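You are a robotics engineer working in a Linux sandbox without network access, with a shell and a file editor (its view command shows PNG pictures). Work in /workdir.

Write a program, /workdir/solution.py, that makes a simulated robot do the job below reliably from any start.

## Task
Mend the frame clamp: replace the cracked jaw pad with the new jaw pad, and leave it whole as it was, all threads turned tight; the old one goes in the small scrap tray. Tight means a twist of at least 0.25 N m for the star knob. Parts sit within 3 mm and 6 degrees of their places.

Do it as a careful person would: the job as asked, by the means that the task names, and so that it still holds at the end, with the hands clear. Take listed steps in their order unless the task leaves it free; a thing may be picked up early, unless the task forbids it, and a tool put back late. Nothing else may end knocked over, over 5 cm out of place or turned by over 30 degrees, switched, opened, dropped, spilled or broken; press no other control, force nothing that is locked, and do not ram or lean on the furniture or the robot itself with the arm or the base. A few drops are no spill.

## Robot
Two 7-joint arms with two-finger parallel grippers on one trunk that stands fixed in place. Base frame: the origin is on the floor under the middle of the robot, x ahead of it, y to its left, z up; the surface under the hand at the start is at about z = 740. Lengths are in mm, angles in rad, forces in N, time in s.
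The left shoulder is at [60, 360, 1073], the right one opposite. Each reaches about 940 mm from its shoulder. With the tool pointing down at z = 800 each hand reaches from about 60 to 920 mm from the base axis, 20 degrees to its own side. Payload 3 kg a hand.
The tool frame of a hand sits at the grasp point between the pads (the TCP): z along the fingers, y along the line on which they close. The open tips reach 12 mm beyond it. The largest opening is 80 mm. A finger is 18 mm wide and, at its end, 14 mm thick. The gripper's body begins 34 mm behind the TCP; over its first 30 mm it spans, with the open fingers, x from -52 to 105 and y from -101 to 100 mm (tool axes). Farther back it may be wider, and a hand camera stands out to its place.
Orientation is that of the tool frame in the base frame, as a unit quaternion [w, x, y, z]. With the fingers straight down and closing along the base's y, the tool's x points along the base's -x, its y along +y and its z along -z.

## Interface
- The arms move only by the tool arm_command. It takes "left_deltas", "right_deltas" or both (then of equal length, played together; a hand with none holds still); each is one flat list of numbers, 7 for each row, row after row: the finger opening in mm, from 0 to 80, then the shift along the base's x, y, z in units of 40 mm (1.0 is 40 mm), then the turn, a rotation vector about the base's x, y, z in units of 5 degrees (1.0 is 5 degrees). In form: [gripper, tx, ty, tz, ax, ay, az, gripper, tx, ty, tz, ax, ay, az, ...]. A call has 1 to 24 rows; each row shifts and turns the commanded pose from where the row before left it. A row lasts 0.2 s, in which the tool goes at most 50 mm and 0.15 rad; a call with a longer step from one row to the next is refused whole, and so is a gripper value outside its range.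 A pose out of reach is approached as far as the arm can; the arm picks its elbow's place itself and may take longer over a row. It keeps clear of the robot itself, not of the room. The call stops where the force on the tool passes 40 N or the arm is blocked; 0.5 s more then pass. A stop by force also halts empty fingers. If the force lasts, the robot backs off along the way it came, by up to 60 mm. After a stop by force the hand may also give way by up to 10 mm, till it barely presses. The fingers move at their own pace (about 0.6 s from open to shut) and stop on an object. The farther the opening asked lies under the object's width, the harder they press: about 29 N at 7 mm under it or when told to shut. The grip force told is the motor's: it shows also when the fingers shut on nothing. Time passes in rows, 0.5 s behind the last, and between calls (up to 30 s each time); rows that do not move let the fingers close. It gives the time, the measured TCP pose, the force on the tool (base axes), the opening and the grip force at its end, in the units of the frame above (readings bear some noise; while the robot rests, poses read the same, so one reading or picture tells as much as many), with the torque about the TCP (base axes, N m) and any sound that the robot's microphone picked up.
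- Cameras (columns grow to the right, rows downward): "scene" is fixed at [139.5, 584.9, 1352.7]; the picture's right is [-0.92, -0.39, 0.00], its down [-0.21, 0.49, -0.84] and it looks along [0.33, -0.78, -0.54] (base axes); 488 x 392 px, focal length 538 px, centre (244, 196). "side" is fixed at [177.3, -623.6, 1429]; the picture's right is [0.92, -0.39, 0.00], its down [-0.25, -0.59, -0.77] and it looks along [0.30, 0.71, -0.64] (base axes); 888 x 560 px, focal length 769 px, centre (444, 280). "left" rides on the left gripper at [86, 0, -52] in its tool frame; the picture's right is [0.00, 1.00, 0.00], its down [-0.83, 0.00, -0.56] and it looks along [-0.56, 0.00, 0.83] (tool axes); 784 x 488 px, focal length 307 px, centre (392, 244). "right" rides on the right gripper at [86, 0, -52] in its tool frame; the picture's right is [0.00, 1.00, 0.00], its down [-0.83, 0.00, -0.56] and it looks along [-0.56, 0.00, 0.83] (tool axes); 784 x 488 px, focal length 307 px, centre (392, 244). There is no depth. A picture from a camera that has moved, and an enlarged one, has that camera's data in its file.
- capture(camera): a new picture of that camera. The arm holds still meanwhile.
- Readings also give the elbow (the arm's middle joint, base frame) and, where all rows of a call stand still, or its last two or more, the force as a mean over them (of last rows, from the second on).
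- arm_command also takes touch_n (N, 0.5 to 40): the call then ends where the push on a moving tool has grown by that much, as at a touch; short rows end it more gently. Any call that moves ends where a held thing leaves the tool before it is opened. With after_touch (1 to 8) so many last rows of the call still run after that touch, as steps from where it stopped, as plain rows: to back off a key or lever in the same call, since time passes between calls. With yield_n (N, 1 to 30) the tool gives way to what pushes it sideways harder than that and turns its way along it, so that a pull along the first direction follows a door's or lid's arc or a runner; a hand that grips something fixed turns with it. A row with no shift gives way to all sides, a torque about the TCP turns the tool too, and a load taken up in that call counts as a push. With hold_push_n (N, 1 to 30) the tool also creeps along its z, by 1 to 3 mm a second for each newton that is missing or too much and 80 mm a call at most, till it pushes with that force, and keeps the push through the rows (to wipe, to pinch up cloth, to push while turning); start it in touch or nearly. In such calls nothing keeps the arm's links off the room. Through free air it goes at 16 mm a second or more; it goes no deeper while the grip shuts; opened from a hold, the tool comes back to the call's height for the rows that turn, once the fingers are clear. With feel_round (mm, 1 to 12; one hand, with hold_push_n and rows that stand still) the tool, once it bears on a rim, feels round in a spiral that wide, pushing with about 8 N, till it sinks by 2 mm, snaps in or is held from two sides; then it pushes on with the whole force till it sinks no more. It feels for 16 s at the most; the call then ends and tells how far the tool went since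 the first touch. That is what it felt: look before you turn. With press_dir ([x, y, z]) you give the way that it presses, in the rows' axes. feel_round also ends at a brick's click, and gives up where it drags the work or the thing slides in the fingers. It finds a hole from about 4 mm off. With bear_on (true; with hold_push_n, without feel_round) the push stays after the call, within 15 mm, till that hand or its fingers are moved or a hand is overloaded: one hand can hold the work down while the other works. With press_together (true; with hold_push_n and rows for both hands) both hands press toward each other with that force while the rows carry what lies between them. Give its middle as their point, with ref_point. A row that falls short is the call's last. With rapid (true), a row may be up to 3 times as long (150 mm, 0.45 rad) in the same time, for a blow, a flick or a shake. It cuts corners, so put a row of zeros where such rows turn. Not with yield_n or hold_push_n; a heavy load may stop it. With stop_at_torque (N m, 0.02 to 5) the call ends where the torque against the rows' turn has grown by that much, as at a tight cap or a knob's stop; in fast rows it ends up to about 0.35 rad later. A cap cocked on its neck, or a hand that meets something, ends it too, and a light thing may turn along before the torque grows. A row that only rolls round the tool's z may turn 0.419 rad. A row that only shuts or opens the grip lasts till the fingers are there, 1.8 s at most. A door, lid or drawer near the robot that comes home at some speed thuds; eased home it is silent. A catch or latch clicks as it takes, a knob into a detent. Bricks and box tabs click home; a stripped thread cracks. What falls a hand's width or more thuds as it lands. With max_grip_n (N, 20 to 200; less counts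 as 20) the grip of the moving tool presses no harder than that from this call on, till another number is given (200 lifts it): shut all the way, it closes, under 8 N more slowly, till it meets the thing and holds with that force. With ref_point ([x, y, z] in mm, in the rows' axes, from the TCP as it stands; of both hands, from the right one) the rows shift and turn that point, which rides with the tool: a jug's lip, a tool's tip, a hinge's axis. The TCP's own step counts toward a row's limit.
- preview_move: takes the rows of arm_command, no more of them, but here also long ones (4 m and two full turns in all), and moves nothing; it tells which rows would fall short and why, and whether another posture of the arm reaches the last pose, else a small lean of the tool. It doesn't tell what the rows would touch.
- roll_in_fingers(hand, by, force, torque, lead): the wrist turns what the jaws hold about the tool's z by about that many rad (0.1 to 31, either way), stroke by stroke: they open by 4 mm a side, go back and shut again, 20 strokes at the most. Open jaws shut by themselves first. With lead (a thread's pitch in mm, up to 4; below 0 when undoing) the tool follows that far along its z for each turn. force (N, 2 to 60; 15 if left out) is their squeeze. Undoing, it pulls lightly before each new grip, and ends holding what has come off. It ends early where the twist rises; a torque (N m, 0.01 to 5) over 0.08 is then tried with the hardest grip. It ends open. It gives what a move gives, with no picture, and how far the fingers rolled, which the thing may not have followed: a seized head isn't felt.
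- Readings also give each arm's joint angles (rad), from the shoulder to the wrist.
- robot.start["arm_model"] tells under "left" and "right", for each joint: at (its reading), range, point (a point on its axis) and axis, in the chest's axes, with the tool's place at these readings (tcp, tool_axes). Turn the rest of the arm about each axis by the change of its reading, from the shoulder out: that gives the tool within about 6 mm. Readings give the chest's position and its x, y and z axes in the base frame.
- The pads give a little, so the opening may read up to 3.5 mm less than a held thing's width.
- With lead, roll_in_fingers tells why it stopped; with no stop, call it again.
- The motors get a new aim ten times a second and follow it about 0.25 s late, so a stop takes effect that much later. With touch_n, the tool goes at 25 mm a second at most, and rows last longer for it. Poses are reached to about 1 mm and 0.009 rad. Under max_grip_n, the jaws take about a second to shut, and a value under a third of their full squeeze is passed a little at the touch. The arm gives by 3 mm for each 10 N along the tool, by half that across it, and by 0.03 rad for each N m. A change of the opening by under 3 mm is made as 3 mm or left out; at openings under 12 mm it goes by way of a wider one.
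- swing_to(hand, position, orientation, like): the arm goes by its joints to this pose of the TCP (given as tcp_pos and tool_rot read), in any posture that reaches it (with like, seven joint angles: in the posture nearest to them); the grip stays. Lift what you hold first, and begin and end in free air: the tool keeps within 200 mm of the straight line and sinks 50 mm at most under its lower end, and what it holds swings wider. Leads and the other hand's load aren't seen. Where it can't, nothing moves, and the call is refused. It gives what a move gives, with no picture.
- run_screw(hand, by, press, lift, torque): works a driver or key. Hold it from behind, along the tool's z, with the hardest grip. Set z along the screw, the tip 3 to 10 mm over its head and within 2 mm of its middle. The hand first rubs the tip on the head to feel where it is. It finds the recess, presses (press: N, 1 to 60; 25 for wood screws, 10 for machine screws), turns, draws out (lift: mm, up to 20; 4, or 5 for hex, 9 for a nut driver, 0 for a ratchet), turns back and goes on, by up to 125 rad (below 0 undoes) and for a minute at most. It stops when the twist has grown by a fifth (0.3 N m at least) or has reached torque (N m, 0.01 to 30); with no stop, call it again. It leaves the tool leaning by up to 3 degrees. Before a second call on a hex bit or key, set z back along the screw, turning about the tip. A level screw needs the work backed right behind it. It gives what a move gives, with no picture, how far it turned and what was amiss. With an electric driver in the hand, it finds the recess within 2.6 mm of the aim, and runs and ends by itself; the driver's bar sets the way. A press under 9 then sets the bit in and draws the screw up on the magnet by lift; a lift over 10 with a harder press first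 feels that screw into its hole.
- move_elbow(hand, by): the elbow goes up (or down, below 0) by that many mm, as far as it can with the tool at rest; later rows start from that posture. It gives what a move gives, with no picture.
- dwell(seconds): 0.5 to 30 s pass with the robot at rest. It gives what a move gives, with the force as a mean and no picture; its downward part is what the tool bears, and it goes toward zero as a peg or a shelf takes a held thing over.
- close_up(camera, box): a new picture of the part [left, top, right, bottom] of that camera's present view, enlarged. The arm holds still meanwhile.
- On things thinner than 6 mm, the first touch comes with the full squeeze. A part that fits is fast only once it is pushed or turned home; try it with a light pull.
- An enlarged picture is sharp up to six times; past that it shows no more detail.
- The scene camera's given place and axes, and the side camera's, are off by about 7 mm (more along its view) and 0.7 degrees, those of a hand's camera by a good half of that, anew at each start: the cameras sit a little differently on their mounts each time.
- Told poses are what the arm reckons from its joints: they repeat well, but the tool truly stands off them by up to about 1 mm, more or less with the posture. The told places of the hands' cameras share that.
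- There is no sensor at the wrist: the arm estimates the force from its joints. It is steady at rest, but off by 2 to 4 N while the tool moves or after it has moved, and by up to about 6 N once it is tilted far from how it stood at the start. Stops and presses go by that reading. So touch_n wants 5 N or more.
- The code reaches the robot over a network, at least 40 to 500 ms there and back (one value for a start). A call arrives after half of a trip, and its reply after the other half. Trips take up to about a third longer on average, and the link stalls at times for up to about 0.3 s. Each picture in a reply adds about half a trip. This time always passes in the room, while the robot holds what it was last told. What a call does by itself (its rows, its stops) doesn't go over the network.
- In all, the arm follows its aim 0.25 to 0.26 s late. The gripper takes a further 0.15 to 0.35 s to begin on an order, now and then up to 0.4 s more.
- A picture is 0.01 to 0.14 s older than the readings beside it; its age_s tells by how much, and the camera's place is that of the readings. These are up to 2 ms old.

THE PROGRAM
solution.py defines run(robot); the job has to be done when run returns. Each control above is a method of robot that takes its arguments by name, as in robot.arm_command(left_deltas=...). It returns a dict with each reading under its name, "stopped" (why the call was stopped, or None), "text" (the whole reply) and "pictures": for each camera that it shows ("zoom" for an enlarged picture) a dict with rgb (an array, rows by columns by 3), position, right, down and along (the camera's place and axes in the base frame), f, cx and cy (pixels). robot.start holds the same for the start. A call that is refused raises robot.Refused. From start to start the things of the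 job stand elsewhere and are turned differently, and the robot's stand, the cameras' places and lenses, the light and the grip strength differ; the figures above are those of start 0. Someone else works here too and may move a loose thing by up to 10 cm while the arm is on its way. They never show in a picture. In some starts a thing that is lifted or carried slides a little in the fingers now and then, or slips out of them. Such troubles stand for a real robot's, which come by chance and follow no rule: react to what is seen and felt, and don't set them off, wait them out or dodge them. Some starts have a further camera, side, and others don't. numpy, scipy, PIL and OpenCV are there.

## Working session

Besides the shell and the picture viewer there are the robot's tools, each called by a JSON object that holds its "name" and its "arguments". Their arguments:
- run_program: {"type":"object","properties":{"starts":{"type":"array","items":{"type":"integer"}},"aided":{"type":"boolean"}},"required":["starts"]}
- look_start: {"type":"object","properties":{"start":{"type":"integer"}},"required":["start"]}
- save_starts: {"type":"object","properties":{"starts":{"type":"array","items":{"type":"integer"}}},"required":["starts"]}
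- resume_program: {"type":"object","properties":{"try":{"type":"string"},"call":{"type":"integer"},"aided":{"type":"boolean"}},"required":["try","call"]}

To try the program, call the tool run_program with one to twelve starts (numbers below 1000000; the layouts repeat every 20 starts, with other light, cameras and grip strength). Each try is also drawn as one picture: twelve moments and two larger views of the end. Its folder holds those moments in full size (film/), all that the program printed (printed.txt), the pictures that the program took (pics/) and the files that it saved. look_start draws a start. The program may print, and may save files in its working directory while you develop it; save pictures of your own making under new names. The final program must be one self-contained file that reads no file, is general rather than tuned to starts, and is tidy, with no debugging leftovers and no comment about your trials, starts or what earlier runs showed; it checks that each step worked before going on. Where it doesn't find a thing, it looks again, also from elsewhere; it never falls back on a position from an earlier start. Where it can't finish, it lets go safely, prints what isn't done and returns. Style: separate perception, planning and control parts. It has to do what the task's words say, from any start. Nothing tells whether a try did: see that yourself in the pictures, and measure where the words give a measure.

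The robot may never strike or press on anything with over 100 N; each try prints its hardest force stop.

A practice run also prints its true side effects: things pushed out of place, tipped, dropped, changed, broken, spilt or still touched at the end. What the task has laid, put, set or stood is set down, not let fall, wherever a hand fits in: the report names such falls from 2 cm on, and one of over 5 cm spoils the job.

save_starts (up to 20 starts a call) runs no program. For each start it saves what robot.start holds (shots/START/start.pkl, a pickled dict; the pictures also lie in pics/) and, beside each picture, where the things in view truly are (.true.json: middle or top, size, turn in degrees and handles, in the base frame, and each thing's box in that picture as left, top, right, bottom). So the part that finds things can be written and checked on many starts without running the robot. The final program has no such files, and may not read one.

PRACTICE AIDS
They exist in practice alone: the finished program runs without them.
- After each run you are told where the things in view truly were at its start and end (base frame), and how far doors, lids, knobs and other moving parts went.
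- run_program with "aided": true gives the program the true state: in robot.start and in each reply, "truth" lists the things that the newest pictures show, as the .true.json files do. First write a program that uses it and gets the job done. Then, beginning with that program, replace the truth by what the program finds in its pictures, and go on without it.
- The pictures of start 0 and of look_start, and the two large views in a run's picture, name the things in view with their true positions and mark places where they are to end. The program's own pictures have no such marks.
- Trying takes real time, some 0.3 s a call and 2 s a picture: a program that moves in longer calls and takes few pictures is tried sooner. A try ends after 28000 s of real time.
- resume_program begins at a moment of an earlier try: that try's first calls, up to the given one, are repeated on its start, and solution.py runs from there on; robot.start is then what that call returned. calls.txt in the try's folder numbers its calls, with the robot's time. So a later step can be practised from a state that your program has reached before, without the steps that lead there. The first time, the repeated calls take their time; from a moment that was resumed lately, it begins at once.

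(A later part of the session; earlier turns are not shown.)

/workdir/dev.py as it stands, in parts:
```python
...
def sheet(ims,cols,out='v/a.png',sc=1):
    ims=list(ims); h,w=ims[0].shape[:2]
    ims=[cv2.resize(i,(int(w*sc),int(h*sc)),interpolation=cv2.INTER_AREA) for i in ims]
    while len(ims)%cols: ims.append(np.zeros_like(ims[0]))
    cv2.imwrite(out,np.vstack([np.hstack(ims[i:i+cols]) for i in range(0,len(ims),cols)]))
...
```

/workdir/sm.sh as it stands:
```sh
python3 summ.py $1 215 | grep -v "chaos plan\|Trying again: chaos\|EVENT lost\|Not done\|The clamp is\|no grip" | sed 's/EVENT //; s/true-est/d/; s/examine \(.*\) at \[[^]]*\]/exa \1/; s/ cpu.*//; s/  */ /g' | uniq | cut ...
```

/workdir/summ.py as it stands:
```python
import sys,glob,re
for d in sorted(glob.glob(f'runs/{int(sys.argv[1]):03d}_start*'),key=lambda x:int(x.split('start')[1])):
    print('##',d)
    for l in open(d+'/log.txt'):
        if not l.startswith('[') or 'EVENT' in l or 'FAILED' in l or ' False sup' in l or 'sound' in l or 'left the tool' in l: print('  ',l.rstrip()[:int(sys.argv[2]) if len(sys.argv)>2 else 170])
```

{"name": "run_program", "arguments": {"starts": [22,23,28,29,31,32,33,34], "aided": true}}

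```text
start 22: the program ran to its end; ended at 879 s after 485 calls; force stops 1, the hardest at 40 N; side effects: none; picture: runs/040_start22/film.png
truly, at the start (base frame, mm): new jaw pad middle [497.0, 148.0, 764.0], turned 159.0 degrees; clamp upper jaw middle [590.0, -67.0, 810.0], turned -90.0 degrees; thrust washer middle [590.0, -81.0, 822.0], turned -90.0 degrees; star knob middle [589.0, -81.0, 839.0], turned -90.0 degrees; cracked jaw pad middle [590.0, -30.0, 784.0], turned -90.0 degrees; clamp scrap top [620.0, -285.0, 753.0], turned -90.0 degrees; green crew t-shirt middle [744.0, 459.0, 797.0], its own corners (two of the hem, then the upper outer ends) [[652.0, 495.0, 746.0], [691.0, 465.0, 745.0], [636.0, 370.0, 754.0], [655.0, 430.0, 745.0]], the middle of its top edge [782.0, 454.0, 841.0], 11% lying open; small scrap tray middle [620.0, -285.0, 763.0], turned -90.0 degrees; shirt basket middle [740.0, 460.0, 762.0], turned 90.0 degrees; clamp lower jaw middle [590.0, -103.0, 792.0], turned -90.0 degrees; frame clamp kit board middle [545.0, -80.0, 751.0], turned -90.0 degrees
truly, at the end (base frame, mm): new jaw pad middle [590.0, -29.0, 784.0], turned 89.0 degrees; clamp upper jaw middle [589.0, -66.0, 810.0], turned -90.0 degrees; thrust washer middle [589.0, -79.0, 822.0], turned 70.0 degrees; star knob middle [591.0, -80.0, 839.0], turned 129.0 degrees; cracked jaw pad middle [619.0, -285.0, 768.0], turned -30.0 degrees; clamp scrap top [620.0, -285.0, 753.0], turned -90.0 degrees
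Trying again: chaos.
Trying again: chaos.
Trying again: the left hand fell short of its aim.
Trying again: the fingers did not get the thrust washer as they should.
Trying again: the fingers did not get the thrust washer as they should.
Trying again: the fingers did not get the thrust washer as they should.
The clamp is mended and the cracked pad is in the scrap tray.

start 23: the program ran to its end; ended at 724 s after 370 calls; force stops 0; side effects: none; picture: runs/040_start23/film.png
truly, at the start (base frame, mm): new jaw pad middle [374.0, 173.0, 764.0], turned -135.0 degrees; clamp upper jaw middle [490.0, -17.0, 810.0], turned -90.0 degrees; thrust washer middle [490.0, -31.0, 822.0], turned -90.0 degrees; star knob middle [489.0, -31.0, 839.0], turned -90.0 degrees; cracked jaw pad middle [490.0, 20.0, 784.0], turned -90.0 degrees; clamp scrap top [520.0, -235.0, 753.0], turned -90.0 degrees; frame clamp leaflet middle [741.0, 18.0, 873.0], turned -93.0 degrees; small scrap tray middle [520.0, -235.0, 763.0], turned -90.0 degrees; clamp lower jaw middle [490.0, -53.0, 792.0], turned -90.0 degrees; green crew t-shirt middle [644.0, 509.0, 797.0], its own corners (two of the hem, then the upper outer ends) [[553.0, 545.0, 746.0], [592.0, 515.0, 745.0], [537.0, 420.0, 754.0], [555.0, 480.0, 745.0]], the middle of its top edge [682.0, 504.0, 841.0], 11% lying open; frame clamp kit board middle [445.0, -30.0, 751.0], turned -90.0 degrees
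truly, at the end (base frame, mm): new jaw pad middle [491.0, 20.0, 784.0], turned -91.0 degrees; clamp upper jaw middle [491.0, -17.0, 810.0], turned -92.0 degrees; thrust washer middle [490.0, -32.0, 822.0], turned -41.0 degrees; star knob middle [491.0, -31.0, 839.0], turned 68.0 degrees; cracked jaw pad middle [521.0, -234.0, 768.0], turned -135.0 degrees; clamp scrap top [520.0, -235.0, 753.0], turned -90.0 degrees; green crew t-shirt middle [644.0, 509.0, 797.0], its own corners (two of the hem, then the upper outer ends) [[553.0, 545.0, 746.0], [592.0, 515.0, 745.0], [537.0, 420.0, 754.0], [555.0, 480.0, 745.0]], the middle of its top edge [682.0, 504.0, 841.0], 11% lying open; shirt basket middle [640.0, 510.0, 762.0], turned 90.0 degrees; folded green t-shirt middle [674.0, -544.0, 769.0], turned -89.0 degrees; folded green t-shirt middle [691.0, -539.0, 749.0], turned -91.0 degrees; small scrap tray middle [520.0, -235.0, 763.0], turned -90.0 degrees
Trying again: chaos.
Trying again: chaos.
The clamp is mended and the cracked pad is in the scrap tray.

start 28: the program ran to its end; ended at 785 s after 407 calls; force stops 0; side effects: none; picture: runs/040_start28/film.png
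truly, at the start (base frame, mm): new jaw pad middle [484.0, 210.0, 764.0], turned -127.0 degrees; clamp upper jaw middle [490.0, 83.0, 810.0], turned -90.0 degrees; thrust washer middle [490.0, 69.0, 822.0], turned -90.0 degrees; star knob middle [488.0, 69.0, 839.0], turned -90.0 degrees; cracked jaw pad middle [490.0, 120.0, 784.0], turned -90.0 degrees; clamp scrap top [520.0, -135.0, 753.0], turned -90.0 degrees; small scrap tray middle [520.0, -135.0, 763.0], turned -90.0 degrees; frame clamp leaflet middle [771.0, -7.0, 873.0], turned -101.0 degrees; clamp lower jaw middle [490.0, 47.0, 792.0], turned -90.0 degrees; frame clamp kit board middle [445.0, 70.0, 751.0], turned -90.0 degrees
truly, at the end (base frame, mm): new jaw pad middle [491.0, 121.0, 784.0], turned -91.0 degrees; clamp upper jaw middle [491.0, 83.0, 810.0], turned -91.0 degrees; thrust washer middle [491.0, 70.0, 822.0], turned 52.0 degrees; star knob middle [489.0, 68.0, 839.0], turned -13.0 degrees; cracked jaw pad middle [522.0, -134.0, 768.0], turned -135.0 degrees; clamp scrap top [520.0, -135.0, 753.0], turned -90.0 degrees; green crew t-shirt middle [644.0, 609.0, 797.0], its own corners (two of the hem, then the upper outer ends) [[552.0, 645.0, 746.0], [591.0, 615.0, 745.0], [536.0, 520.0, 754.0], [555.0, 580.0, 745.0]], the middle of its top edge [682.0, 604.0, 841.0], 11% lying open; folded green t-shirt middle [674.0, -444.0, 769.0], turned -89.0 degrees; shirt basket middle [640.0, 610.0, 762.0], turned 90.0 degrees; folded green t-shirt middle [691.0, -439.0, 749.0], turned -91.0 degrees
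Trying again: chaos.
Trying again: the fingers met something on their way to the new jaw pad.
Trying again: the fingers met something on their way to the new jaw pad.
Trying again: the fingers met something on their way to the new jaw pad.
Trying again: chaos.
Trying again: the left hand was stopped on its way.
The clamp is mended and the cracked pad is in the scrap tray.

start 29: the program ran to its end; ended at 596 s after 324 calls; force stops 0; side effects: none; picture: runs/040_start29/film.png
truly, at the start (base frame, mm): new jaw pad middle [393.0, 138.0, 764.0], turned -170.0 degrees; clamp upper jaw middle [490.0, 83.0, 810.0], turned -90.0 degrees; thrust washer middle [490.0, 69.0, 822.0], turned -90.0 degrees; star knob middle [488.0, 69.0, 839.0], turned -90.0 degrees; cracked jaw pad middle [490.0, 120.0, 784.0], turned -90.0 degrees; clamp scrap top [520.0, -135.0, 753.0], turned -90.0 degrees; small scrap tray middle [520.0, -135.0, 763.0], turned -90.0 degrees; clamp lower jaw middle [490.0, 47.0, 792.0], turned -90.0 degrees; frame clamp kit board middle [445.0, 70.0, 751.0], turned -90.0 degrees; green crew t-shirt middle [644.0, 609.0, 797.0], its own corners (two of the hem, then the upper outer ends) [[552.0, 645.0, 746.0], [591.0, 615.0, 745.0], [536.0, 520.0, 754.0], [555.0, 580.0, 745.0]], the middle of its top edge [682.0, 604.0, 841.0], 11% lying open; frame clamp leaflet middle [785.0, 106.0, 873.0], turned -92.0 degrees
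truly, at the end (base frame, mm): new jaw pad middle [491.0, 121.0, 784.0], turned -90.0 degrees; clamp upper jaw middle [489.0, 84.0, 810.0], turned -89.0 degrees; thrust washer middle [489.0, 70.0, 822.0], turned 117.0 degrees; star knob middle [490.0, 68.0, 839.0], turned -5.0 degrees; cracked jaw pad middle [521.0, -134.0, 768.0], turned -134.0 degrees; clamp scrap top [520.0, -135.0, 753.0], turned -90.0 degrees; green crew t-shirt middle [644.0, 609.0, 797.0], its own corners (two of the hem, then the upper outer ends) [[552.0, 645.0, 746.0], [591.0, 615.0, 745.0], [536.0, 520.0, 754.0], [555.0, 580.0, 745.0]], the middle of its top edge [682.0, 604.0, 841.0], 11% lying open; folded green t-shirt middle [674.0, -444.0, 769.0], turned -89.0 degrees; shirt basket middle [640.0, 610.0, 762.0], turned 90.0 degrees; folded green t-shirt middle [691.0, -439.0, 749.0], turned -91.0 degrees
Trying again: chaos.
Trying again: chaos.
The clamp is mended and the cracked pad is in the scrap tray.

start 31: the program ran to its end; ended at 633 s after 356 calls; force stops 0; side effects: none; picture: runs/040_start31/film.png
truly, at the start (base frame, mm): new jaw pad middle [511.0, 212.0, 764.0], turned 77.0 degrees; clamp upper jaw middle [590.0, 133.0, 810.0], turned -90.0 degrees; thrust washer middle [590.0, 119.0, 822.0], turned -90.0 degrees; star knob middle [588.0, 119.0, 839.0], turned -90.0 degrees; cracked jaw pad middle [590.0, 170.0, 784.0], turned -90.0 degrees; clamp scrap top [620.0, -85.0, 753.0], turned -90.0 degrees; small scrap tray middle [620.0, -85.0, 763.0], turned -90.0 degrees; clamp lower jaw middle [590.0, 97.0, 792.0], turned -90.0 degrees; frame clamp kit board middle [545.0, 120.0, 751.0], turned -90.0 degrees; frame clamp leaflet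 middle [857.0, 135.0, 873.0], turned -86.0 degrees; folded green t-shirt middle [774.0, -394.0, 769.0], turned -89.0 degrees; folded green t-shirt middle [791.0, -389.0, 749.0], turned -91.0 degrees
truly, at the end (base frame, mm): new jaw pad middle [590.0, 170.0, 784.0], turned 90.0 degrees; clamp upper jaw middle [589.0, 133.0, 810.0], turned -90.0 degrees; thrust washer middle [590.0, 118.0, 822.0], turned -160.0 degrees; star knob middle [590.0, 117.0, 839.0], turned 8.0 degrees; cracked jaw pad middle [622.0, -85.0, 768.0], turned -44.0 degrees; clamp scrap top [620.0, -85.0, 753.0], turned -90.0 degrees
Trying again: chaos.
Trying again: the fingers did not get the cracked jaw pad as they should.
Trying again: chaos.
The clamp is mended and the cracked pad is in the scrap tray.

start 32: the program ran to its end; ended at 978 s after 497 calls; force stops 0; side effects: none; picture: runs/040_start32/film.png
truly, at the start (base frame, mm): new jaw pad middle [455.0, 128.0, 764.0], turned 102.0 degrees; clamp upper jaw middle [540.0, -67.0, 810.0], turned -90.0 degrees; thrust washer middle [540.0, -81.0, 822.0], turned -90.0 degrees; star knob middle [539.0, -81.0, 839.0], turned -90.0 degrees; cracked jaw pad middle [540.0, -30.0, 784.0], turned -90.0 degrees; clamp scrap top [570.0, -285.0, 753.0], turned -90.0 degrees; small scrap tray middle [570.0, -285.0, 763.0], turned -90.0 degrees; clamp lower jaw middle [540.0, -103.0, 792.0], turned -90.0 degrees; folded green t-shirt middle [724.0, -594.0, 769.0], turned -89.0 degrees; frame clamp kit board middle [495.0, -80.0, 751.0], turned -90.0 degrees; frame clamp leaflet middle [808.0, -176.0, 873.0], turned -93.0 degrees; folded green t-shirt middle [741.0, -589.0, 749.0], turned -91.0 degrees
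truly, at the end (base frame, mm): new jaw pad middle [539.0, -30.0, 784.0], turned -90.0 degrees; clamp upper jaw middle [450.0, -60.0, 758.0], turned -90.0 degrees; thrust washer middle [469.0, -183.0, 752.0], turned -90.0 degrees; star knob middle [529.0, 59.0, 763.0], turned -108.0 degrees; cracked jaw pad middle [569.0, -285.0, 768.0], turned -45.0 degrees; clamp scrap top [570.0, -285.0, 753.0], turned -90.0 degrees; green crew t-shirt middle [694.0, 459.0, 797.0], its own corners (two of the hem, then the upper outer ends) [[603.0, 495.0, 746.0], [642.0, 465.0, 745.0], [587.0, 370.0, 754.0], [605.0, 430.0, 745.0]], the middle of its top edge [732.0, 454.0, 841.0], 11% lying open; small scrap tray middle [570.0, -285.0, 763.0], turned -90.0 degrees; shirt basket middle [690.0, 460.0, 762.0], turned 90.0 degrees
Trying again: chaos.
Trying again: chaos.
Stopping: no hand can take the upper jaw where it lies.
Not done: the upper jaw is not in its place; the thrust washer is not in its place; the star knob is not in its place; the star knob has not been tightened.

start 33: the program ran to its end; ended at 768 s after 398 calls; force stops 0; side effects: none; picture: runs/040_start33/film.png
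truly, at the start (base frame, mm): new jaw pad middle [536.0, 235.0, 764.0], turned -165.0 degrees; clamp upper jaw middle [640.0, 133.0, 810.0], turned -90.0 degrees; thrust washer middle [640.0, 119.0, 822.0], turned -90.0 degrees; star knob middle [639.0, 119.0, 839.0], turned -90.0 degrees; cracked jaw pad middle [640.0, 170.0, 784.0], turned -90.0 degrees; clamp scrap top [670.0, -85.0, 753.0], turned -90.0 degrees; frame clamp kit board middle [595.0, 120.0, 751.0], turned -90.0 degrees; clamp lower jaw middle [640.0, 97.0, 792.0], turned -90.0 degrees; small scrap tray middle [670.0, -85.0, 763.0], turned -90.0 degrees
truly, at the end (base frame, mm): new jaw pad middle [641.0, 170.0, 784.0], turned 89.0 degrees; clamp upper jaw middle [640.0, 132.0, 810.0], turned -90.0 degrees; thrust washer middle [639.0, 119.0, 822.0], turned -166.0 degrees; star knob middle [640.0, 117.0, 839.0], turned 4.0 degrees; cracked jaw pad middle [671.0, -84.0, 768.0], turned -45.0 degrees; clamp scrap top [670.0, -85.0, 753.0], turned -90.0 degrees
Trying again: chaos.
Trying again: chaos.
The clamp is mended and the cracked pad is in the scrap tray.

start 34: the program ran to its end; ended at 725 s after 381 calls; force stops 0; side effects: none; picture: runs/040_start34/film.png
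truly, at the start (base frame, mm): new jaw pad middle [640.0, 149.0, 764.0], turned -147.0 degrees; clamp upper jaw middle [640.0, -67.0, 810.0], turned -90.0 degrees; thrust washer middle [640.0, -81.0, 822.0], turned -90.0 degrees; star knob middle [639.0, -81.0, 839.0], turned -90.0 degrees; cracked jaw pad middle [640.0, -30.0, 784.0], turned -90.0 degrees; clamp scrap top [670.0, -285.0, 753.0], turned -90.0 degrees; small scrap tray middle [670.0, -285.0, 763.0], turned -90.0 degrees; clamp lower jaw middle [640.0, -103.0, 792.0], turned -90.0 degrees; frame clamp kit board middle [595.0, -80.0, 751.0], turned -90.0 degrees
truly, at the end (base frame, mm): new jaw pad middle [640.0, -30.0, 784.0], turned -90.0 degrees; clamp upper jaw middle [640.0, -67.0, 810.0], turned -90.0 degrees; thrust washer middle [640.0, -82.0, 822.0], turned -90.0 degrees; star knob middle [640.0, -83.0, 839.0], turned -6.0 degrees; cracked jaw pad middle [668.0, -285.0, 768.0], turned -135.0 degrees; clamp scrap top [670.0, -285.0, 753.0], turned -90.0 degrees
Trying again: the upper jaw did not come up freely.
Trying again: the upper jaw did not come up freely.
Trying again: chaos.
Trying again: the left hand fell short of its aim.
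Trying again: the left hand fell short of its aim.
Trying again: the upper jaw did not come up freely.
Trying again: chaos.
The clamp is mended and the cracked pad is in the scrap tray.
```

```bash
cd /workdir; ./sm.sh 040 160 | sed -n '/start22/,/start23/p;/start28/,/start29/p;/start32/,/start33/p;/start34/,$p' | grep -v "slide"; grep -h "nip " runs/040*/log.txt | cut -c1-220
```

```text
## runs/040_start22
 [25] posture c16 left [ 0.1 0.7 0.6 1.6 -0.5 1. -1.9] elbow [ 311. 274. 1264.] p [615.4, -62.2, 915.0]
 [43] posture c25 left [ 0.1 0.8 0.8 1.6 -0.6 1. -2.3] elbow [ 315. 284. 1262.] p [588.0, -81.8, 914.6]
 [58] posture c33 left [ 0.1 0.9 0.7 1.6 -0.7 0.9 -2.3] elbow [ 335. 274. 1227.] p [590.0, -82.7, 843.8]
 [68] posture c39 left [ 0.1 0.9 0.7 1.6 -0.7 0.9 -2.4] elbow [ 334. 277. 1229.] p [590.2, -79.3, 845.3]
 [78] posture c45 left [ 0.1 0.9 0.7 1.6 -0.7 0.9 -2.3] elbow [ 336. 276. 1226.] p [590.0, -83.0, 845.7]
 [87] posture c51 left [ 0.1 0.9 0.7 1.6 -0.7 0.9 -2.4] elbow [ 335. 279. 1229.] p [590.2, -79.0, 847.0]
 [97] posture c57 left [ 0.1 0.9 0.7 1.6 -0.7 0.9 -2.4] elbow [ 334. 275. 1229.] p [589.0, -82.7, 848.1]
 [108] posture c65 left [ 0.1 0.9 0.7 1.6 -0.7 0.9 -2.3] elbow [ 334. 278. 1230.] p [590.8, -78.6, 849.0]
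 [120] posture c73 left [ 0.1 0.9 0.8 1.6 -0.7 0.9 -2.3] elbow [ 336. 279. 1228.] p [589.5, -82.7, 850.3]
 [131] posture c81 left [ 0.1 0.9 0.7 1.6 -0.7 1. -2.3] elbow [ 334. 278. 1230.] p [590.0, -78.8, 851.1]
 [142] chaos drop star knob at [520.7 -78.64 919.36] tilt 45
 [146] landed star knob [458.0, -145.0, 763.0] t180 yaw -109.0
 [158] posture c102 left [ 0.2 0.7 0.8 1.7 -0.6 1. -2.2] elbow [ 292. 253. 1277.] p [494.5, -152.7, 930.1]
 [158] v23-26 exa star knob True [ 456.38 -145.99 762.23] yaw -90.9 lean 179.9 | d [1.62 0.99 0.77] yaw -109.0 tilt 180
 [228] posture c132 left [-0. 0.7 0.6 2. -0.1 0.5 -1. ] elbow [ 307. 316. 1282.] p [588.5, -25.6, 859.7]
 [236] posture c138 left [ 0. 0.7 0.6 1.9 -0.2 0.4 -1. ] elbow [ 319. 313. 1267.] p [590.2, -24.9, 832.0]
 [306] chaos drop thrust washer at [ 544.18 -143.2 898.41] tilt 0
 [310] landed thrust washer [545.0, -144.0, 752.0] t0 yaw -66.0
 [328] posture c200 left [ 0.3 0.8 0.7 1.4 -0.5 1.1 -2.3] elbow [ 310. 227. 1236.] p [576.3, -156.4, 929.7]
 [328] v52-55 exa thrust washer True [ 544.31 -143.27 751.39] yaw -157.5 lean 0.3 | d [ 0.69 -0.73 0.61] yaw -66.0 tilt 0
 [328] drag left [ 544.58 -143.28 769.58] tilt 35 way [ -0. -50. 0.]
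 [349] thrust washer [545.0, -144.0, 752.0] t0 -> [546.0, -188.0, 752.0] t0 yaw -65.0
 [353] room ['thrust washer']
 Trying again: the left hand fell short of its aim.
 [374] posture c218 left [ 0.4 0.9 0.7 1.2 -0.5 1.2 -2.3] elbow [ 306. 198. 1214.] p [569.0, -194.1, 930.2]
 [374] v58-61 exa thrust washer True [ 545.58 -186.76 751.52] yaw -80.0 lean 0.4 | d [ 0.42 -1.24 0.48] yaw -65.0 tilt 0
 [374] room ['upper jaw', 'thrust washer']
 [414] v67 held thrust washer FAILED [0.41]
 Trying again: the fingers did not get the thrust washer as they should.
 [434] posture c251 left [ 0.4 0.9 0.7 1.2 -0.6 1.2 -2.3] elbow [ 310. 203. 1213.] p [568.2, -192.8, 930.0]
 [434] v69-72 exa thrust washer True [ 545.26 -186.35 751.43] yaw 78.6 lean 0.4 | d [ 0.74 -0.65 0.57] yaw -65.0 tilt 0
 [447] v74 held thrust washer FAILED [0.35]
 Trying again: the fingers did not get the thrust washer as they should.
 [467] posture c270 left [ 0.4 0.9 0.7 1.2 -0.6 1.2 -2.3] elbow [ 313. 204. 1208.] p [571.3, -193.3, 929.3]
 [467] v76-79 exa thrust washer True [ 545.11 -185.78 751.72] yaw 13.6 lean 0.3 | d [-0.11 -1.22 0.28] yaw -65.0 tilt 0
 [481] v81 held thrust washer FAILED [0.35]
 Trying again: the fingers did not get the thrust washer as they should.
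 [485] posture c280 left [ 0.4 1. 0.6 1.3 -0.6 1. -1.7] elbow [ 323. 195. 1175.] p [545.4, -186.5, 801.8]
 [502] posture c289 left [ 0.4 1. 0.8 1.2 -0.6 1.2 -2.3] elbow [ 316. 205. 1203.] p [572.2, -192.9, 927.9]
 [502] v83-86 exa thrust washer True [ 545.02 -186.19 751.62] yaw -87.0 lean 179.5 | d [ 0.98 -0.81 0.38] yaw -65.0 tilt 0
 [502] drag left [ 545.02 -186.22 766.89] tilt 0 way [-42.5 -73.61 0. ]
 [518] thrust washer [546.0, -187.0, 752.0] t0 -> [534.0, -211.0, 752.0] t0 yaw -66.0
 [522] room ['thrust washer']
 [536] posture c304 left [ 0.4 0.9 0.7 1.2 -0.6 1.2 -2.3] elbow [ 308. 196. 1208.] p [549.4, -210.2, 929.8]
 [536] v89-92 exa thrust washer True [ 532.51 -210.11 751.68] yaw -136.5 lean 179.6 | d [ 0.49 -0.89 0.32] yaw -66.0 tilt 0
 [591] posture c337 left [ 0.3 0.9 0.7 1.5 -0.7 1. -1.9] elbow [ 319. 212. 1206.] p [519.0, -180.2, 827.9]
 [731] posture c401 left [ 0.2 0.7 0.6 1.6 -0.5 1. -0.1] elbow [ 301. 266. 1273.] p [588.6, -78.8, 916.3]
 [744] posture c408 left [-0.1 1. 1. 1.6 -1. 1.1 -2.7] elbow [ 359. 309. 1194.] p [590.1, -84.0, 849.7]
 [760] swing [ 0.5 -0.2 0.1 2.2 0. 1.1 0.6]
 [771] posture c421 left [ 0. 0.9 0.8 1.6 -0.8 1. -2.8] elbow [ 345. 292. 1218.] p [591.2, -79.6, 848.8]
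 [780] posture c427 left [ 0. 0.9 0.8 1.6 -0.8 1. -2.8] elbow [ 344. 290. 1218.] p [588.2, -82.1, 847.8]
 [790] posture c433 left [ 0. 0.9 0.8 1.6 -0.8 1. -2.8] elbow [ 345. 291. 1217.] p [590.6, -78.9, 845.9]
 [800] posture c439 left [ 0. 0.9 0.8 1.6 -0.8 1. -2.8] elbow [ 345. 289. 1216.] p [588.4, -81.8, 845.3]
 [809] posture c445 left [ 0. 0.9 0.8 1.6 -0.8 1. -2.8] elbow [ 346. 291. 1214.] p [591.5, -79.5, 844.9]
 [826] posture c452 left [ 0. 0.9 0.8 1.6 -0.8 1. -2.8] elbow [ 345. 287. 1216.] p [588.9, -82.2, 843.5]
 [842] posture c459 left [ 0. 0.9 0.8 1.6 -0.8 1. -2.8] elbow [ 345. 290. 1216.] p [591.0, -79.0, 843.9]
## runs/040_start23
## runs/040_start28
 [47] posture c25 left [-0.1 0.2 0.7 2.3 -0.2 0.6 -2.4] elbow [ 182. 321. 1373.] p [490.5, 67.0, 921.8]
 [62] posture c33 left [-0.1 0.4 0.6 2.3 -0.5 0.6 -2.4] elbow [ 246. 325. 1339.] p [490.1, 67.0, 844.3]
 [72] posture c39 left [-0.1 0.4 0.6 2.3 -0.4 0.5 -2.4] elbow [ 243. 325. 1341.] p [490.2, 71.2, 845.5]
 [82] posture c45 left [-0.1 0.4 0.6 2.3 -0.4 0.6 -2.4] elbow [ 244. 323. 1340.] p [489.8, 66.9, 846.0]
 [92] posture c51 left [-0.1 0.4 0.6 2.3 -0.4 0.6 -2.4] elbow [ 241. 324. 1342.] p [489.9, 70.3, 847.7]
 [102] posture c57 left [-0.1 0.4 0.6 2.3 -0.4 0.6 -2.4] elbow [ 242. 322. 1342.] p [489.8, 65.9, 849.0]
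 [114] posture c65 left [-0.1 0.4 0.6 2.3 -0.4 0.6 -2.4] elbow [ 240. 324. 1343.] p [490.2, 70.9, 849.1]
 [127] posture c73 left [-0.1 0.4 0.6 2.3 -0.4 0.6 -2.4] elbow [ 239. 321. 1343.] p [489.5, 66.4, 850.4]
 [139] posture c81 left [-0.1 0.4 0.6 2.3 -0.4 0.6 -2.5] elbow [ 238. 322. 1344.] p [491.2, 71.0, 851.5]
 [177] chaos drop thrust washer at [452.96 14.14 911.81] tilt 59
 [182] landed thrust washer [388.0, 37.0, 752.0] t180 yaw 145.0
 [197] v27-30 exa thrust washer True [389.78 36.18 751.36] yaw 17.2 lean 0.3 | d [-1.78 0.82 0.64] yaw 145.0 tilt 180
 [249] new jaw pad [484.0, 210.0, 764.0] t0 -> [524.0, 207.0, 764.0] t0 yaw -131.0
 [252] new jaw pad [524.0, 207.0, 764.0] t0 -> [548.0, 206.0, 764.0] t0 yaw -131.0
 [252] v39 confirm new jaw pad False sup [0.2] like -1.00 None
 [252] new jaw pad [548.0, 206.0, 764.0] t0 -> [576.0, 204.0, 764.0] t0 yaw -131.0
 [269] v41-44 exa new jaw pad True [576.98 204.13 763.69] yaw 48.9 lean 0.6 | d [-0.98 -0.13 0.31] yaw -131.0 tilt 0
 Trying again: the fingers met something on their way to the new jaw pad.
 [330] v50-53 exa new jaw pad True [576.96 204.11 763.49] yaw -131.1 lean 0.7 | d [-0.96 -0.11 0.51] yaw -131.0 tilt 0
 Trying again: the fingers met something on their way to the new jaw pad.
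 [372] posture c195 left [-0.5 0.4 1.1 1.7 -0.1 1.6 0.7] elbow [ 242. 368. 1344.] p [511.2, 69.6, 1089.8]
 [379] posture c200 left [-1. 0.4 1.2 2.3 -0.5 0.8 -0.5] elbow [ 198. 431. 1361.] p [559.5, 236.5, 930.1]
 [382] v56-59 exa new jaw pad True [576.85 204.11 763.43] yaw -131.1 lean 0.6 | d [-0.85 -0.11 0.57] yaw -131.0 tilt 0
 [396] posture c204 left [-1.7 0.3 2.3 2.2 -0.2 1.1 0.7] elbow [ 120. 401. 1391.] p [480.1, 100.3, 1089.8]
 [401] swing [ 0.1 -0.2 0.5 2.2 0.1 1.1 0.5]
 [410] posture c208 right [ 0.1 0.5 0.7 2.1 -1.5 0.6 -1.3] elbow [ 264. -284. 1316.] p [535.5, 56.6, 888.2]
 Trying again: the fingers met something on their way to the new jaw pad.
 [425] posture c215 right [-0.2 -0.3 0.7 2.3 -0.1 1.2 -1.3] elbow [ 26. -300. 1392.] p [472.5, -198.3, 1089.5]
 [442] v62-65 exa new jaw pad True [577.04 204.17 763.61] yaw -131.1 lean 0.7 | d [-1.04 -0.17 0.39] yaw -131.0 tilt 0
 [465] chaos drop new jaw pad at [505.95 191.18 817.28] tilt 20
 [468] landed new jaw pad [509.0, 190.0, 764.0] t0 yaw -116.0
 [485] v69-72 exa new jaw pad True [509.44 189.94 763.78] yaw -115.8 lean 0.4 | d [-0.44 0.06 0.22] yaw -116.0 tilt 0
 [528] c271 {} p=[452.8, -9.3, 878.2] w=34.3 F=[-0.8, -0.7, -1.7] T=[-0.24, -0.11, -0.26] stop=row 5 (left held thing left the tool; the comman heard: thud
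 Trying again: the left hand was stopped on its way.
 [528] landed clamp upper jaw [428.0, -79.0, 758.0] t0 yaw -91.0
 [546] v81-84 exa upper jaw True [428.33 -78.92 758.32] yaw 88.9 lean 0.2 | d [-0.33 -0.08 -0.32] yaw -91.0 tilt 0
 [785] posture c407 left [ 0.5 -0.8 -0.8 2.5 -0.6 1.3 0.1] elbow [ -77. 503. 1333.] p [401.3, 500.0, 1089.6]
## runs/040_start29
## runs/040_start32
 [29] posture c16 left [ 0.2 0.6 0.6 1.7 -0.4 0.9 -2. ] elbow [ 285. 273. 1293.] p [567.1, -65.6, 914.8]
 [49] posture c25 left [ 0.1 0.6 0.7 1.8 -0.5 0.9 -2.2] elbow [ 285. 280. 1295.] p [539.3, -82.3, 915.2]
 [65] posture c33 left [ 0.1 0.8 0.7 1.8 -0.6 0.8 -2.3] elbow [ 314. 272. 1258.] p [539.4, -83.3, 844.2]
 [76] posture c39 left [ 0.1 0.8 0.7 1.8 -0.6 0.8 -2.3] elbow [ 314. 276. 1260.] p [540.1, -79.0, 844.9]
 [87] posture c45 left [ 0.1 0.8 0.7 1.8 -0.6 0.8 -2.4] elbow [ 314. 275. 1259.] p [539.9, -82.8, 847.0]
 [97] posture c51 left [ 0.1 0.8 0.7 1.8 -0.6 0.8 -2.3] elbow [ 314. 277. 1261.] p [541.2, -78.8, 847.7]
 [108] posture c57 left [ 0.1 0.8 0.7 1.8 -0.6 0.8 -2.4] elbow [ 315. 275. 1259.] p [540.2, -82.6, 848.6]
 [121] posture c65 left [ 0.1 0.7 0.7 1.8 -0.6 0.8 -2.4] elbow [ 313. 278. 1262.] p [540.7, -78.2, 849.8]
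 [134] posture c73 left [ 0.1 0.8 0.7 1.8 -0.6 0.8 -2.3] elbow [ 313. 276. 1261.] p [539.2, -82.4, 850.9]
 [148] posture c81 left [ 0.1 0.7 0.7 1.8 -0.6 0.8 -2.4] elbow [ 313. 279. 1263.] p [540.5, -77.9, 852.4]
 [212] chaos drop upper jaw at [479.32 -74.72 912.67] tilt 33
 [216] landed clamp upper jaw [479.0, -43.0, 762.0] t11 yaw -97.0
 [232] v31-34 exa upper jaw True [478.88 -43.48 762.41] yaw 83.0 lean 10.7 | d [ 0.12 0.48 -0.41] yaw -97.0 tilt 11
 [292] posture c153 left [-0.2 0.4 0.8 2.3 1.5 0.5 -2.4] elbow [ 245. 340. 1341.] p [515.8, 14.7, 896.7]
 [292] chaos drop new jaw pad at [515.89 14.26 896.74] tilt 53
 [296] landed new jaw pad [586.0, 20.0, 768.0] t168 yaw 114.0
 [310] posture c164 left [-0.4 0.6 1. 2. -0.6 0.9 -0.4] elbow [ 278. 376. 1316.] p [578.8, 58.6, 930.4]
 [314] v42-45 exa new jaw pad True [586.67 19.95 767.24] yaw 114.2 lean 168.9 | d [-0.67 0.05 0.76] yaw 114.0 tilt 168
 [327] posture c168 left [-1.4 0.3 2. 2.1 -0.3 1.1 0.4] elbow [ 142. 399. 1387.] p [498.6, 91.4, 1090.6]
 [329] posture c169 left [-1.5 0.3 2.2 2.2 -0.3 1.1 0.8] elbow [ 130. 418. 1387.] p [479.5, 101.6, 1090.3]
 [333] swing [ 0.4 -0.2 0.2 2.2 0. 1.1 0.5]
 [382] posture c191 left [ 1. 0.3 -0.6 2.4 2. 1.5 -1.1] elbow [ 190. 250. 1351.] p [489.5, 0.4, 978.5]
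 [401] posture c201 left [ 0.5 -0.8 -0.8 2.6 -0.5 1.3 0.1] elbow [ -79. 499. 1333.] p [399.5, 500.2, 1089.6]
 [451] drag left [497.74 -52.38 789.9 ] tilt 20 way [-82.1 22. 0. ]
 [462] clamp upper jaw [479.0, -43.0, 762.0] t10 -> [477.0, -43.0, 760.0] t5 yaw -96.0
 [467] room ['upper jaw']
 [483] v63-66 exa upper jaw True [477.88 -43.22 760.51] yaw 84.0 lean 5.3 | d [-0.88 0.22 -0.51] yaw -96.0 tilt 5
 [483] drag left [497.06 -47.93 786.6 ] tilt 35 way [-82.1 22. 0. ]
 [510] posture c243 left [ 1.6 0.7 -0.6 2.2 1.2 -0.1 -0.3] elbow [ 99. 108. 1277.] p [497.4, -46.0, 851.1]
 [522] room ['upper jaw']
 [527] posture c249 left [ 1.1 0.8 -1. 1. 0.8 2. 0.4] elbow [ 233. 148. 1252.] p [549.3, -67.4, 1089.6]
 [530] posture c252 left [ 2.1 0.7 -1.3 2.2 0.8 1. 0.5] elbow [ 33. 136. 1309.] p [445.0, -20.2, 930.6]
 [534] posture c254 left [ 1.8 0.4 -1.1 2.2 0.5 0.8 -1.1] elbow [ 103. 202. 1356.] p [477.0, 25.1, 930.0]
 [538] posture c256 left [ 1.3 0.4 -0.7 2. 0.3 0.8 -2.8] elbow [ 152. 198. 1341.] p [518.2, -14.3, 929.6]
 [538] v69-72 exa upper jaw True [477.07 -42.76 757.91] yaw 85.2 lean 0.2 | d [-0.07 0.76 0.09] yaw -95.0 tilt 0
 [538] drag left [476.5 -49.48 779.27] tilt 0 way [-48.3 -12.94 0. ]
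 [564] posture c258 left [ 1.7 0.7 -1. 2. 0.9 0.8 -0.6] elbow [ 96. 104. 1273.] p [476.5, -48.5, 843.1]
 [569] posture c260 left [ 1.6 0.9 -0.8 2. 1. 0.7 -0.6] elbow [ 112. 83. 1238.] p [476.1, -48.3, 779.1]
 [570] clamp upper jaw [477.0, -42.0, 758.0] t0 -> [434.0, -55.0, 758.0] t0 yaw -96.0
 [575] posture c263 left [ 1.8 0.7 -0.9 2.1 0.8 0.8 -0.5] elbow [ 72. 115. 1289.] p [428.6, -61.1, 842.6]
 [575] room ['upper jaw']
 [578] posture c264 left [ 2.3 0.6 -2. 2.2 0.6 1.2 0.1] elbow [ 16. 204. 1357.] p [480.4, 100.9, 1089.5]
 [583] swing [ 0.4 -0.2 0.1 2.2 0. 1.1 0.5]
 [596] v75-78 exa upper jaw True [433.71 -55.24 758.49] yaw 84.6 lean 0.2 | d [-0.71 0.24 -0.49] yaw -96.0 tilt 0
 [596] room ['new jaw pad', 'upper jaw']
 [691] room ['new jaw pad', 'upper jaw']
 [760] room ['new jaw pad', 'upper jaw']
 [830] room ['new jaw pad', 'upper jaw']
 [900] room ['new jaw pad', 'upper jaw']
 Stopping: no hand can take the upper jaw where it lies.
## runs/040_start33
## runs/040_start34
 [44] posture c25 left [ 0.1 0.8 0.7 1.4 -0.6 1.1 -2.2] elbow [ 323. 268. 1244.] p [635.1, -79.4, 921.9]
 [58] posture c33 left [ 0.2 1. 0.7 1.4 -0.6 1. -2.4] elbow [ 343. 256. 1198.] p [639.7, -84.3, 843.9]
 [68] posture c39 left [ 0.2 1. 0.7 1.4 -0.6 1. -2.4] elbow [ 344. 259. 1199.] p [641.2, -81.6, 845.9]
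 [78] posture c45 left [ 0.2 1. 0.7 1.4 -0.6 1. -2.4] elbow [ 343. 257. 1199.] p [640.4, -84.8, 846.1]
 [88] posture c51 left [ 0.2 1. 0.7 1.4 -0.6 1. -2.4] elbow [ 343. 259. 1201.] p [640.9, -81.1, 848.0]
 [98] posture c57 left [ 0.2 1. 0.7 1.4 -0.7 1. -2.4] elbow [ 344. 259. 1198.] p [639.2, -84.0, 848.5]
 [110] posture c65 left [ 0.2 1. 0.7 1.4 -0.7 1. -2.4] elbow [ 344. 262. 1201.] p [640.9, -80.2, 849.9]
 [121] posture c73 left [ 0.2 1. 0.7 1.4 -0.6 1. -2.4] elbow [ 343. 260. 1201.] p [640.2, -83.3, 850.8]
 [134] posture c81 left [ 0.2 1. 0.7 1.4 -0.6 1. -2.4] elbow [ 343. 262. 1203.] p [641.7, -78.8, 851.9]
 [188] c117 {'touch_n': 15} p=[640.8, -66.8, 857.5] w=34.2 F=[-0.2, -0.4, 0.4] T=[-0.15, -0.05, -0.3] stop=row 9 (left held thing left the tool; the comman
 Trying again: the upper jaw did not come up freely.
 [188] landed clamp upper jaw [640.0, -67.0, 810.0] t2 yaw -89.0
 [204] posture c127 left [ 0.1 0.8 0.6 1.3 -0.5 1.1 -2.3] elbow [ 333. 273. 1231.] p [687.9, -32.8, 928.9]
 [204] v31-34 exa upper jaw True [639.46 -67.87 809.97] yaw 90.5 lean 2.0 | d [0.54 0.87 0.03] yaw -89.0 tilt 2
 [245] c135 {'touch_n': 15} p=[639.3, -67.4, 841.8] w=33.9 F=[-1.0, 0.2, 1.7] T=[-0.21, -0.08, -0.24] stop=row 6 (left held thing left the tool; the comman
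 Trying again: the upper jaw did not come up freely.
 [245] landed clamp upper jaw [640.0, -67.0, 810.0] t2 yaw -89.0
 [261] v38-41 exa upper jaw True [638.89 -68. 810.13] yaw 90.4 lean 1.8 | d [ 1.11 1. -0.13] yaw -89.0 tilt 2
 [372] chaos drop new jaw pad at [639.9 31.5 894.19] tilt 51
 [377] landed new jaw pad [651.0, 62.0, 764.0] t0 yaw -109.0
 Trying again: the left hand fell short of its aim.
 [398] v56-59 exa new jaw pad True [650.2 61.11 763.15] yaw -109.3 lean 0.3 | d [0.8 0.89 0.85] yaw -109.0 tilt 0
 [436] c232 {'touch_n': 15} p=[468.8, -221.1, 792.0] w=34.2 F=[0.0, 0.9, 1.5] T=[-0.26, 0.03, -0.23] stop=row 6 (left held thing left the tool; the comman
 Trying again: the upper jaw did not come up freely.
 [436] landed clamp upper jaw [470.0, -221.0, 758.0] t0 yaw -90.0
 [453] v68-71 exa upper jaw True [ 468.49 -221.71 757.87] yaw 90.0 lean 0.1 | d [1.51 0.71 0.13] yaw -90.0 tilt 0
 [488] posture c251 left [ 0.3 0.6 0.6 1.9 1.2 0.3 -2. ] elbow [ 274. 241. 1289.] p [507.2, -187.6, 915.6]
 [488] chaos drop upper jaw at [ 507.31 -188. 915.63] tilt 50
 [491] landed clamp upper jaw [508.0, -254.0, 762.0] t4 yaw -87.0
 [508] v75-78 exa upper jaw True [ 507.16 -254.83 761.91] yaw 92.3 lean 3.6 | d [0.84 0.83 0.09] yaw -87.0 tilt 4
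 [606] posture c312 left [ 0.2 0.9 0.6 1.4 -0.6 1. -2.9] elbow [ 341. 256. 1203.] p [638.3, -82.8, 849.3]
 [619] posture c321 left [ 0.2 1. 0.6 1.4 -0.6 1. -2.9] elbow [ 342. 258. 1203.] p [640.7, -80.6, 847.9]
 [629] posture c327 left [ 0.2 1. 0.7 1.4 -0.6 1. -2.9] elbow [ 342. 259. 1203.] p [638.0, -83.5, 847.1]
 [638] posture c333 left [ 0.2 1. 0.7 1.4 -0.6 1. -2.9] elbow [ 343. 261. 1202.] p [640.6, -80.5, 846.7]
 [649] posture c339 left [ 0.2 1. 0.7 1.4 -0.6 1. -2.9] elbow [ 343. 259. 1200.] p [638.0, -82.8, 845.3]
 [659] posture c345 left [ 0.2 1. 0.7 1.4 -0.6 1. -2.9] elbow [ 345. 261. 1199.] p [641.0, -80.2, 844.6]
 [675] posture c352 left [ 0.2 1. 0.7 1.4 -0.6 1. -2.9] elbow [ 343. 258. 1200.] p [637.4, -83.1, 843.5]
 [692] posture c359 left [ 0.2 1. 0.7 1.4 -0.6 1. -2.9] elbow [ 344. 260. 1199.] p [640.5, -80.4, 844.0]
[868]   nip True w 45.8 rise -0.20 [0.33, 0.33, 0.49, 0.43, 0.66, 0.49, 0.77]
[712]   nip True w 45.9 rise -0.92 [0.19, 0.3, 0.38, 0.39, 0.51, 0.67, 0.58]
[772]   nip True w 46.2 rise -0.12 [0.31, 0.01, 0.07, 0.42, 0.45, 0.66, 0.54, 0.38, 0.64, 0.59, 0.49]
[584]   nip True w 45.8 rise -0.19 [0.38, 0.42, 0.4, 0.62, 0.63, 0.66]
[618]   nip True w 45.6 rise -0.14 [0.5, 0.56, 0.53, 0.77]
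[757]   nip True w 46.0 rise -0.22 [0.28, 0.72, 0.59, 0.74]
[714]   nip True w 45.8 rise -0.20 [0.51, 0.56, 0.7]
```

```bash
cd /workdir && sed -n '/^\[2[67][0-9]\]/,/^\[46[0-9]\]/p' runs/040_start28/log.txt | grep -v "posture\|chaos" | cut -c1-190 | head -48; echo; grep -B7 -A2 "fell short" runs/040_start22/log.txt runs/040_start34/log.txt -h | cut -c1-190; grep -B4 "FAILED" runs/040_start22/log.txt | cut -c1-170 | head -6
```

```text
[269] EVENT v41-44 examine new jaw pad at [577.98 204.88 764.17] True [576.98 204.13 763.69] yaw 48.9 lean 0.6 | true-est [-0.98 -0.13  0.31] yaw -131.0 tilt 0 cpu 6.8
[269] == take new jaw pad seat (after call 156)
[269]   grip right [571.05 197.38 772.68] yaw 229 tilt 45 open 56 cost 14.7 cpu 0.1
[300]   v48 confirm new jaw pad True sup [0.87] like 0.97 [576.95 203.24 763.68] yaw 48.7 lean 0.6 | true-est [-0.95  0.76  0.32] yaw -131.0 tilt 0
[300]   grip right [571.   196.5  772.68] yaw 229 tilt 45 open 56 cost 14.1 cpu 0.1
[305]    c170 {'touch_n': 7.0} p=[570.5, 196.5, 777.9] w=56.1 F=[1.8, 3.3, 1.6] T=[-0.31, 0.03, -0.03] stop=row 16 (right force on the tool changed by as mu 
[305]   lower to [571.   196.5  772.68] yaw 229 tilt 45.0 short 5.13 off [0.   0.38] F [1.8 3.3 1.6]
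Trying again: the fingers met something on their way to the new jaw pad.
[305] == recover (after call 170)
[308] == search new jaw pad (after call 172)
[330] EVENT v50-53 examine new jaw pad at [578.07 204.63 764.17] True [576.96 204.11 763.49] yaw -131.1 lean 0.7 | true-est [-0.96 -0.11  0.51] yaw -131.0 tilt 0 cpu 6.8
[330] == take new jaw pad seat (after call 183)
[330]   grip right [570.89 197.2  772.68] yaw 229 tilt 45 open 56 cost 15.7 cpu 0.1
[352]   v54 confirm new jaw pad True sup [0.88] like 0.98 [576.6  203.81 763.49] yaw -131.2 lean 0.7 | true-est [-0.6   0.19  0.51] yaw -131.0 tilt 0
[352]   grip right [570.53 196.91 772.68] yaw 229 tilt 45 open 56 cost 15.1 cpu 0.1
[357]    c190 {'touch_n': 7.0} p=[570.5, 196.6, 778.0] w=56.1 F=[2.6, 2.4, 1.7] T=[-0.16, 0.32, 0.05] stop=row 16 (right force on the tool changed by as mu 
[357]   lower to [570.53 196.91 772.68] yaw 229 tilt 45.0 short 5.27 off [0.4  0.07] F [2.6 2.4 1.7]
Trying again: the fingers met something on their way to the new jaw pad.
[357] == recover (after call 190)
[360] == search new jaw pad (after call 192)
[382] EVENT v56-59 examine new jaw pad at [577.96 204.28 764.17] True [576.85 204.11 763.43] yaw -131.1 lean 0.6 | true-est [-0.85 -0.11  0.57] yaw -131.0 tilt 0 cpu 7.2
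[401] EVENT swing [ 0.1 -0.2  0.5  2.2  0.1  1.1  0.5]
[401] == take new jaw pad seat (after call 206)
[401]   grip right [570.76 197.16 772.68] yaw 229 tilt 45 open 56 cost 16.7 cpu 0.1
[412]   v60 confirm new jaw pad True sup [0.9] like 0.98 [576.64 203.42 763.43] yaw -131.2 lean 0.6 | true-est [-0.64  0.58  0.57] yaw -131.0 tilt 0
[412]   grip right [570.54 196.48 772.68] yaw 229 tilt 45 open 56 cost 16.2 cpu 0.1
[417]    c212 {'touch_n': 7.0} p=[570.6, 196.4, 777.4] w=56.1 F=[2.3, 2.5, 1.8] T=[-0.28, 0.19, 0.03] stop=row 16 (right force on the tool changed by as mu 
[417]   lower to [570.54 196.48 772.68] yaw 229 tilt 45.0 short 4.74 off [0.41 0.29] F [2.3 2.5 1.8]
Trying again: the fingers met something on their way to the new jaw pad.
[417] == recover (after call 212)
[420] == search new jaw pad (after call 214)
[442] EVENT v62-65 examine new jaw pad at [578.55 204.64 764.17] True [577.04 204.17 763.61] yaw -131.1 lean 0.7 | true-est [-1.04 -0.17  0.39] yaw -131.0 tilt 0 cpu 6.6
[442] == take new jaw pad seat (after call 225)
[442]   grip left [574.39 206.33 773.  ] yaw -41 tilt 20 open 60 cost 7.5 cpu 0.2
[454]   v66 confirm new jaw pad True sup [0.82] like 0.97 [576.89 204.09 763.66] yaw -130.8 lean 0.7 | true-est [-0.89 -0.09  0.34] yaw -131.0 tilt 0
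[454]   grip left [574.22 206.24 773.05] yaw -41 tilt 20 open 60 cost 7.2 cpu 0.2
[459]   lower to [574.22 206.24 773.05] yaw -41 tilt 20.0 short 0.34 off [-0.57 -0.34] F [ 1.2 -0.7  0.3]
[461]   v67 held new jaw pad sup [0.86] w 42.2 change [ 0.1  -0.17 -0.74] rot [ 0.87  0.41 -0.03] [576.05 203.66 764.3 ] yaw -131.0 lean 0.3 | true-est [-0.05 -0.66 -0.3 ] yaw -131.0 tilt 0

[328] EVENT drag left [ 544.58 -143.28  769.58] tilt 35 way [ -0. -50.   0.]
[344]   v56 confirm thrust washer True sup [0.91] like 0.99 [ 543.51 -142.94  751.36] yaw -157.4 lean 1.0 | true-est [ 1.49 -1.06  0.64] yaw -66.0 tilt 0
[348]    c204 {'touch_n': 7.0} p=[544.3, -143.9, 770.2] w=0.0 F=[2.4, -0.8, -0.4] T=[0.06, 0.1, -0.23] stop=row 19 (left force on the tool changed by as muc 
[348]   lower to [ 544.58 -143.28  769.58] yaw -180 tilt 35.0 short 0.73 off [-0.56 -0.38] F [ 2.4 -0.8 -0.4]
[349] EVENT thrust washer [545.0, -144.0, 752.0] t0 -> [546.0, -188.0, 752.0] t0 yaw -65.0
[353] EVENT room ['thrust washer']
[353] == search thrust washer (after call 207)
Trying again: the left hand fell short of its aim.
[359] == recover (after call 209)
[360] == search thrust washer (after call 210)
--
[369]   put plan seat->seat [640.11 -30.69 794.43] tilt 0 part tilt 0 cpu 0.0
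[372] EVENT chaos drop new jaw pad at [639.9   31.5  894.19] tilt 51
Trying again: chaos.
[377] == recover (after call 194)
[377] EVENT lost new jaw pad at [639.6   30.5  894.19] w 30.1
[377] EVENT landed new jaw pad [651.0, 62.0, 764.0] t0 yaw -109.0
[379] == search new jaw pad (after call 196)
Trying again: the left hand fell short of its aim.
[382] == recover (after call 197)
[383] == search new jaw pad (after call 198)
Trying again: the left hand fell short of its aim.
[385] == recover (after call 199)
[386] == search new jaw pad (after call 200)
[404]   grip left [ 545.62 -186.84  762.74] yaw -155 tilt 0 open 46 cost 2.3 cpu 0.3
[407]   v66 confirm thrust washer True sup [0.92] like 0.98 [ 544.76 -186.72  751.53] yaw -80.1 lean 0.4 | true-est [ 1.24 -1.28  0.47] yaw -65.0 tilt 0
[407]   grip left [ 544.8  -186.8   762.74] yaw -155 tilt 0 open 46 cost 2.1 cpu 0.3
[412]   lower to [ 544.8  -186.8   762.74] yaw -155 tilt 0.4 short 0.21 off [ 0.3 -0.4] F [ 1.8  0.  -1.1]
[414]   v67 held thrust washer FAILED [0.41]
--
```

```bash
cd /workdir && python3 - <<'E'
from dev import *
sheet([cv2.resize(cv2.imread(f'runs/040_start{s}/o{n:03d}.jpg'),(784,488)) for s,n in ((22,66),(22,67),(22,74),(28,41))],2,sc=0.7)
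E
```

```text
(no output)
```

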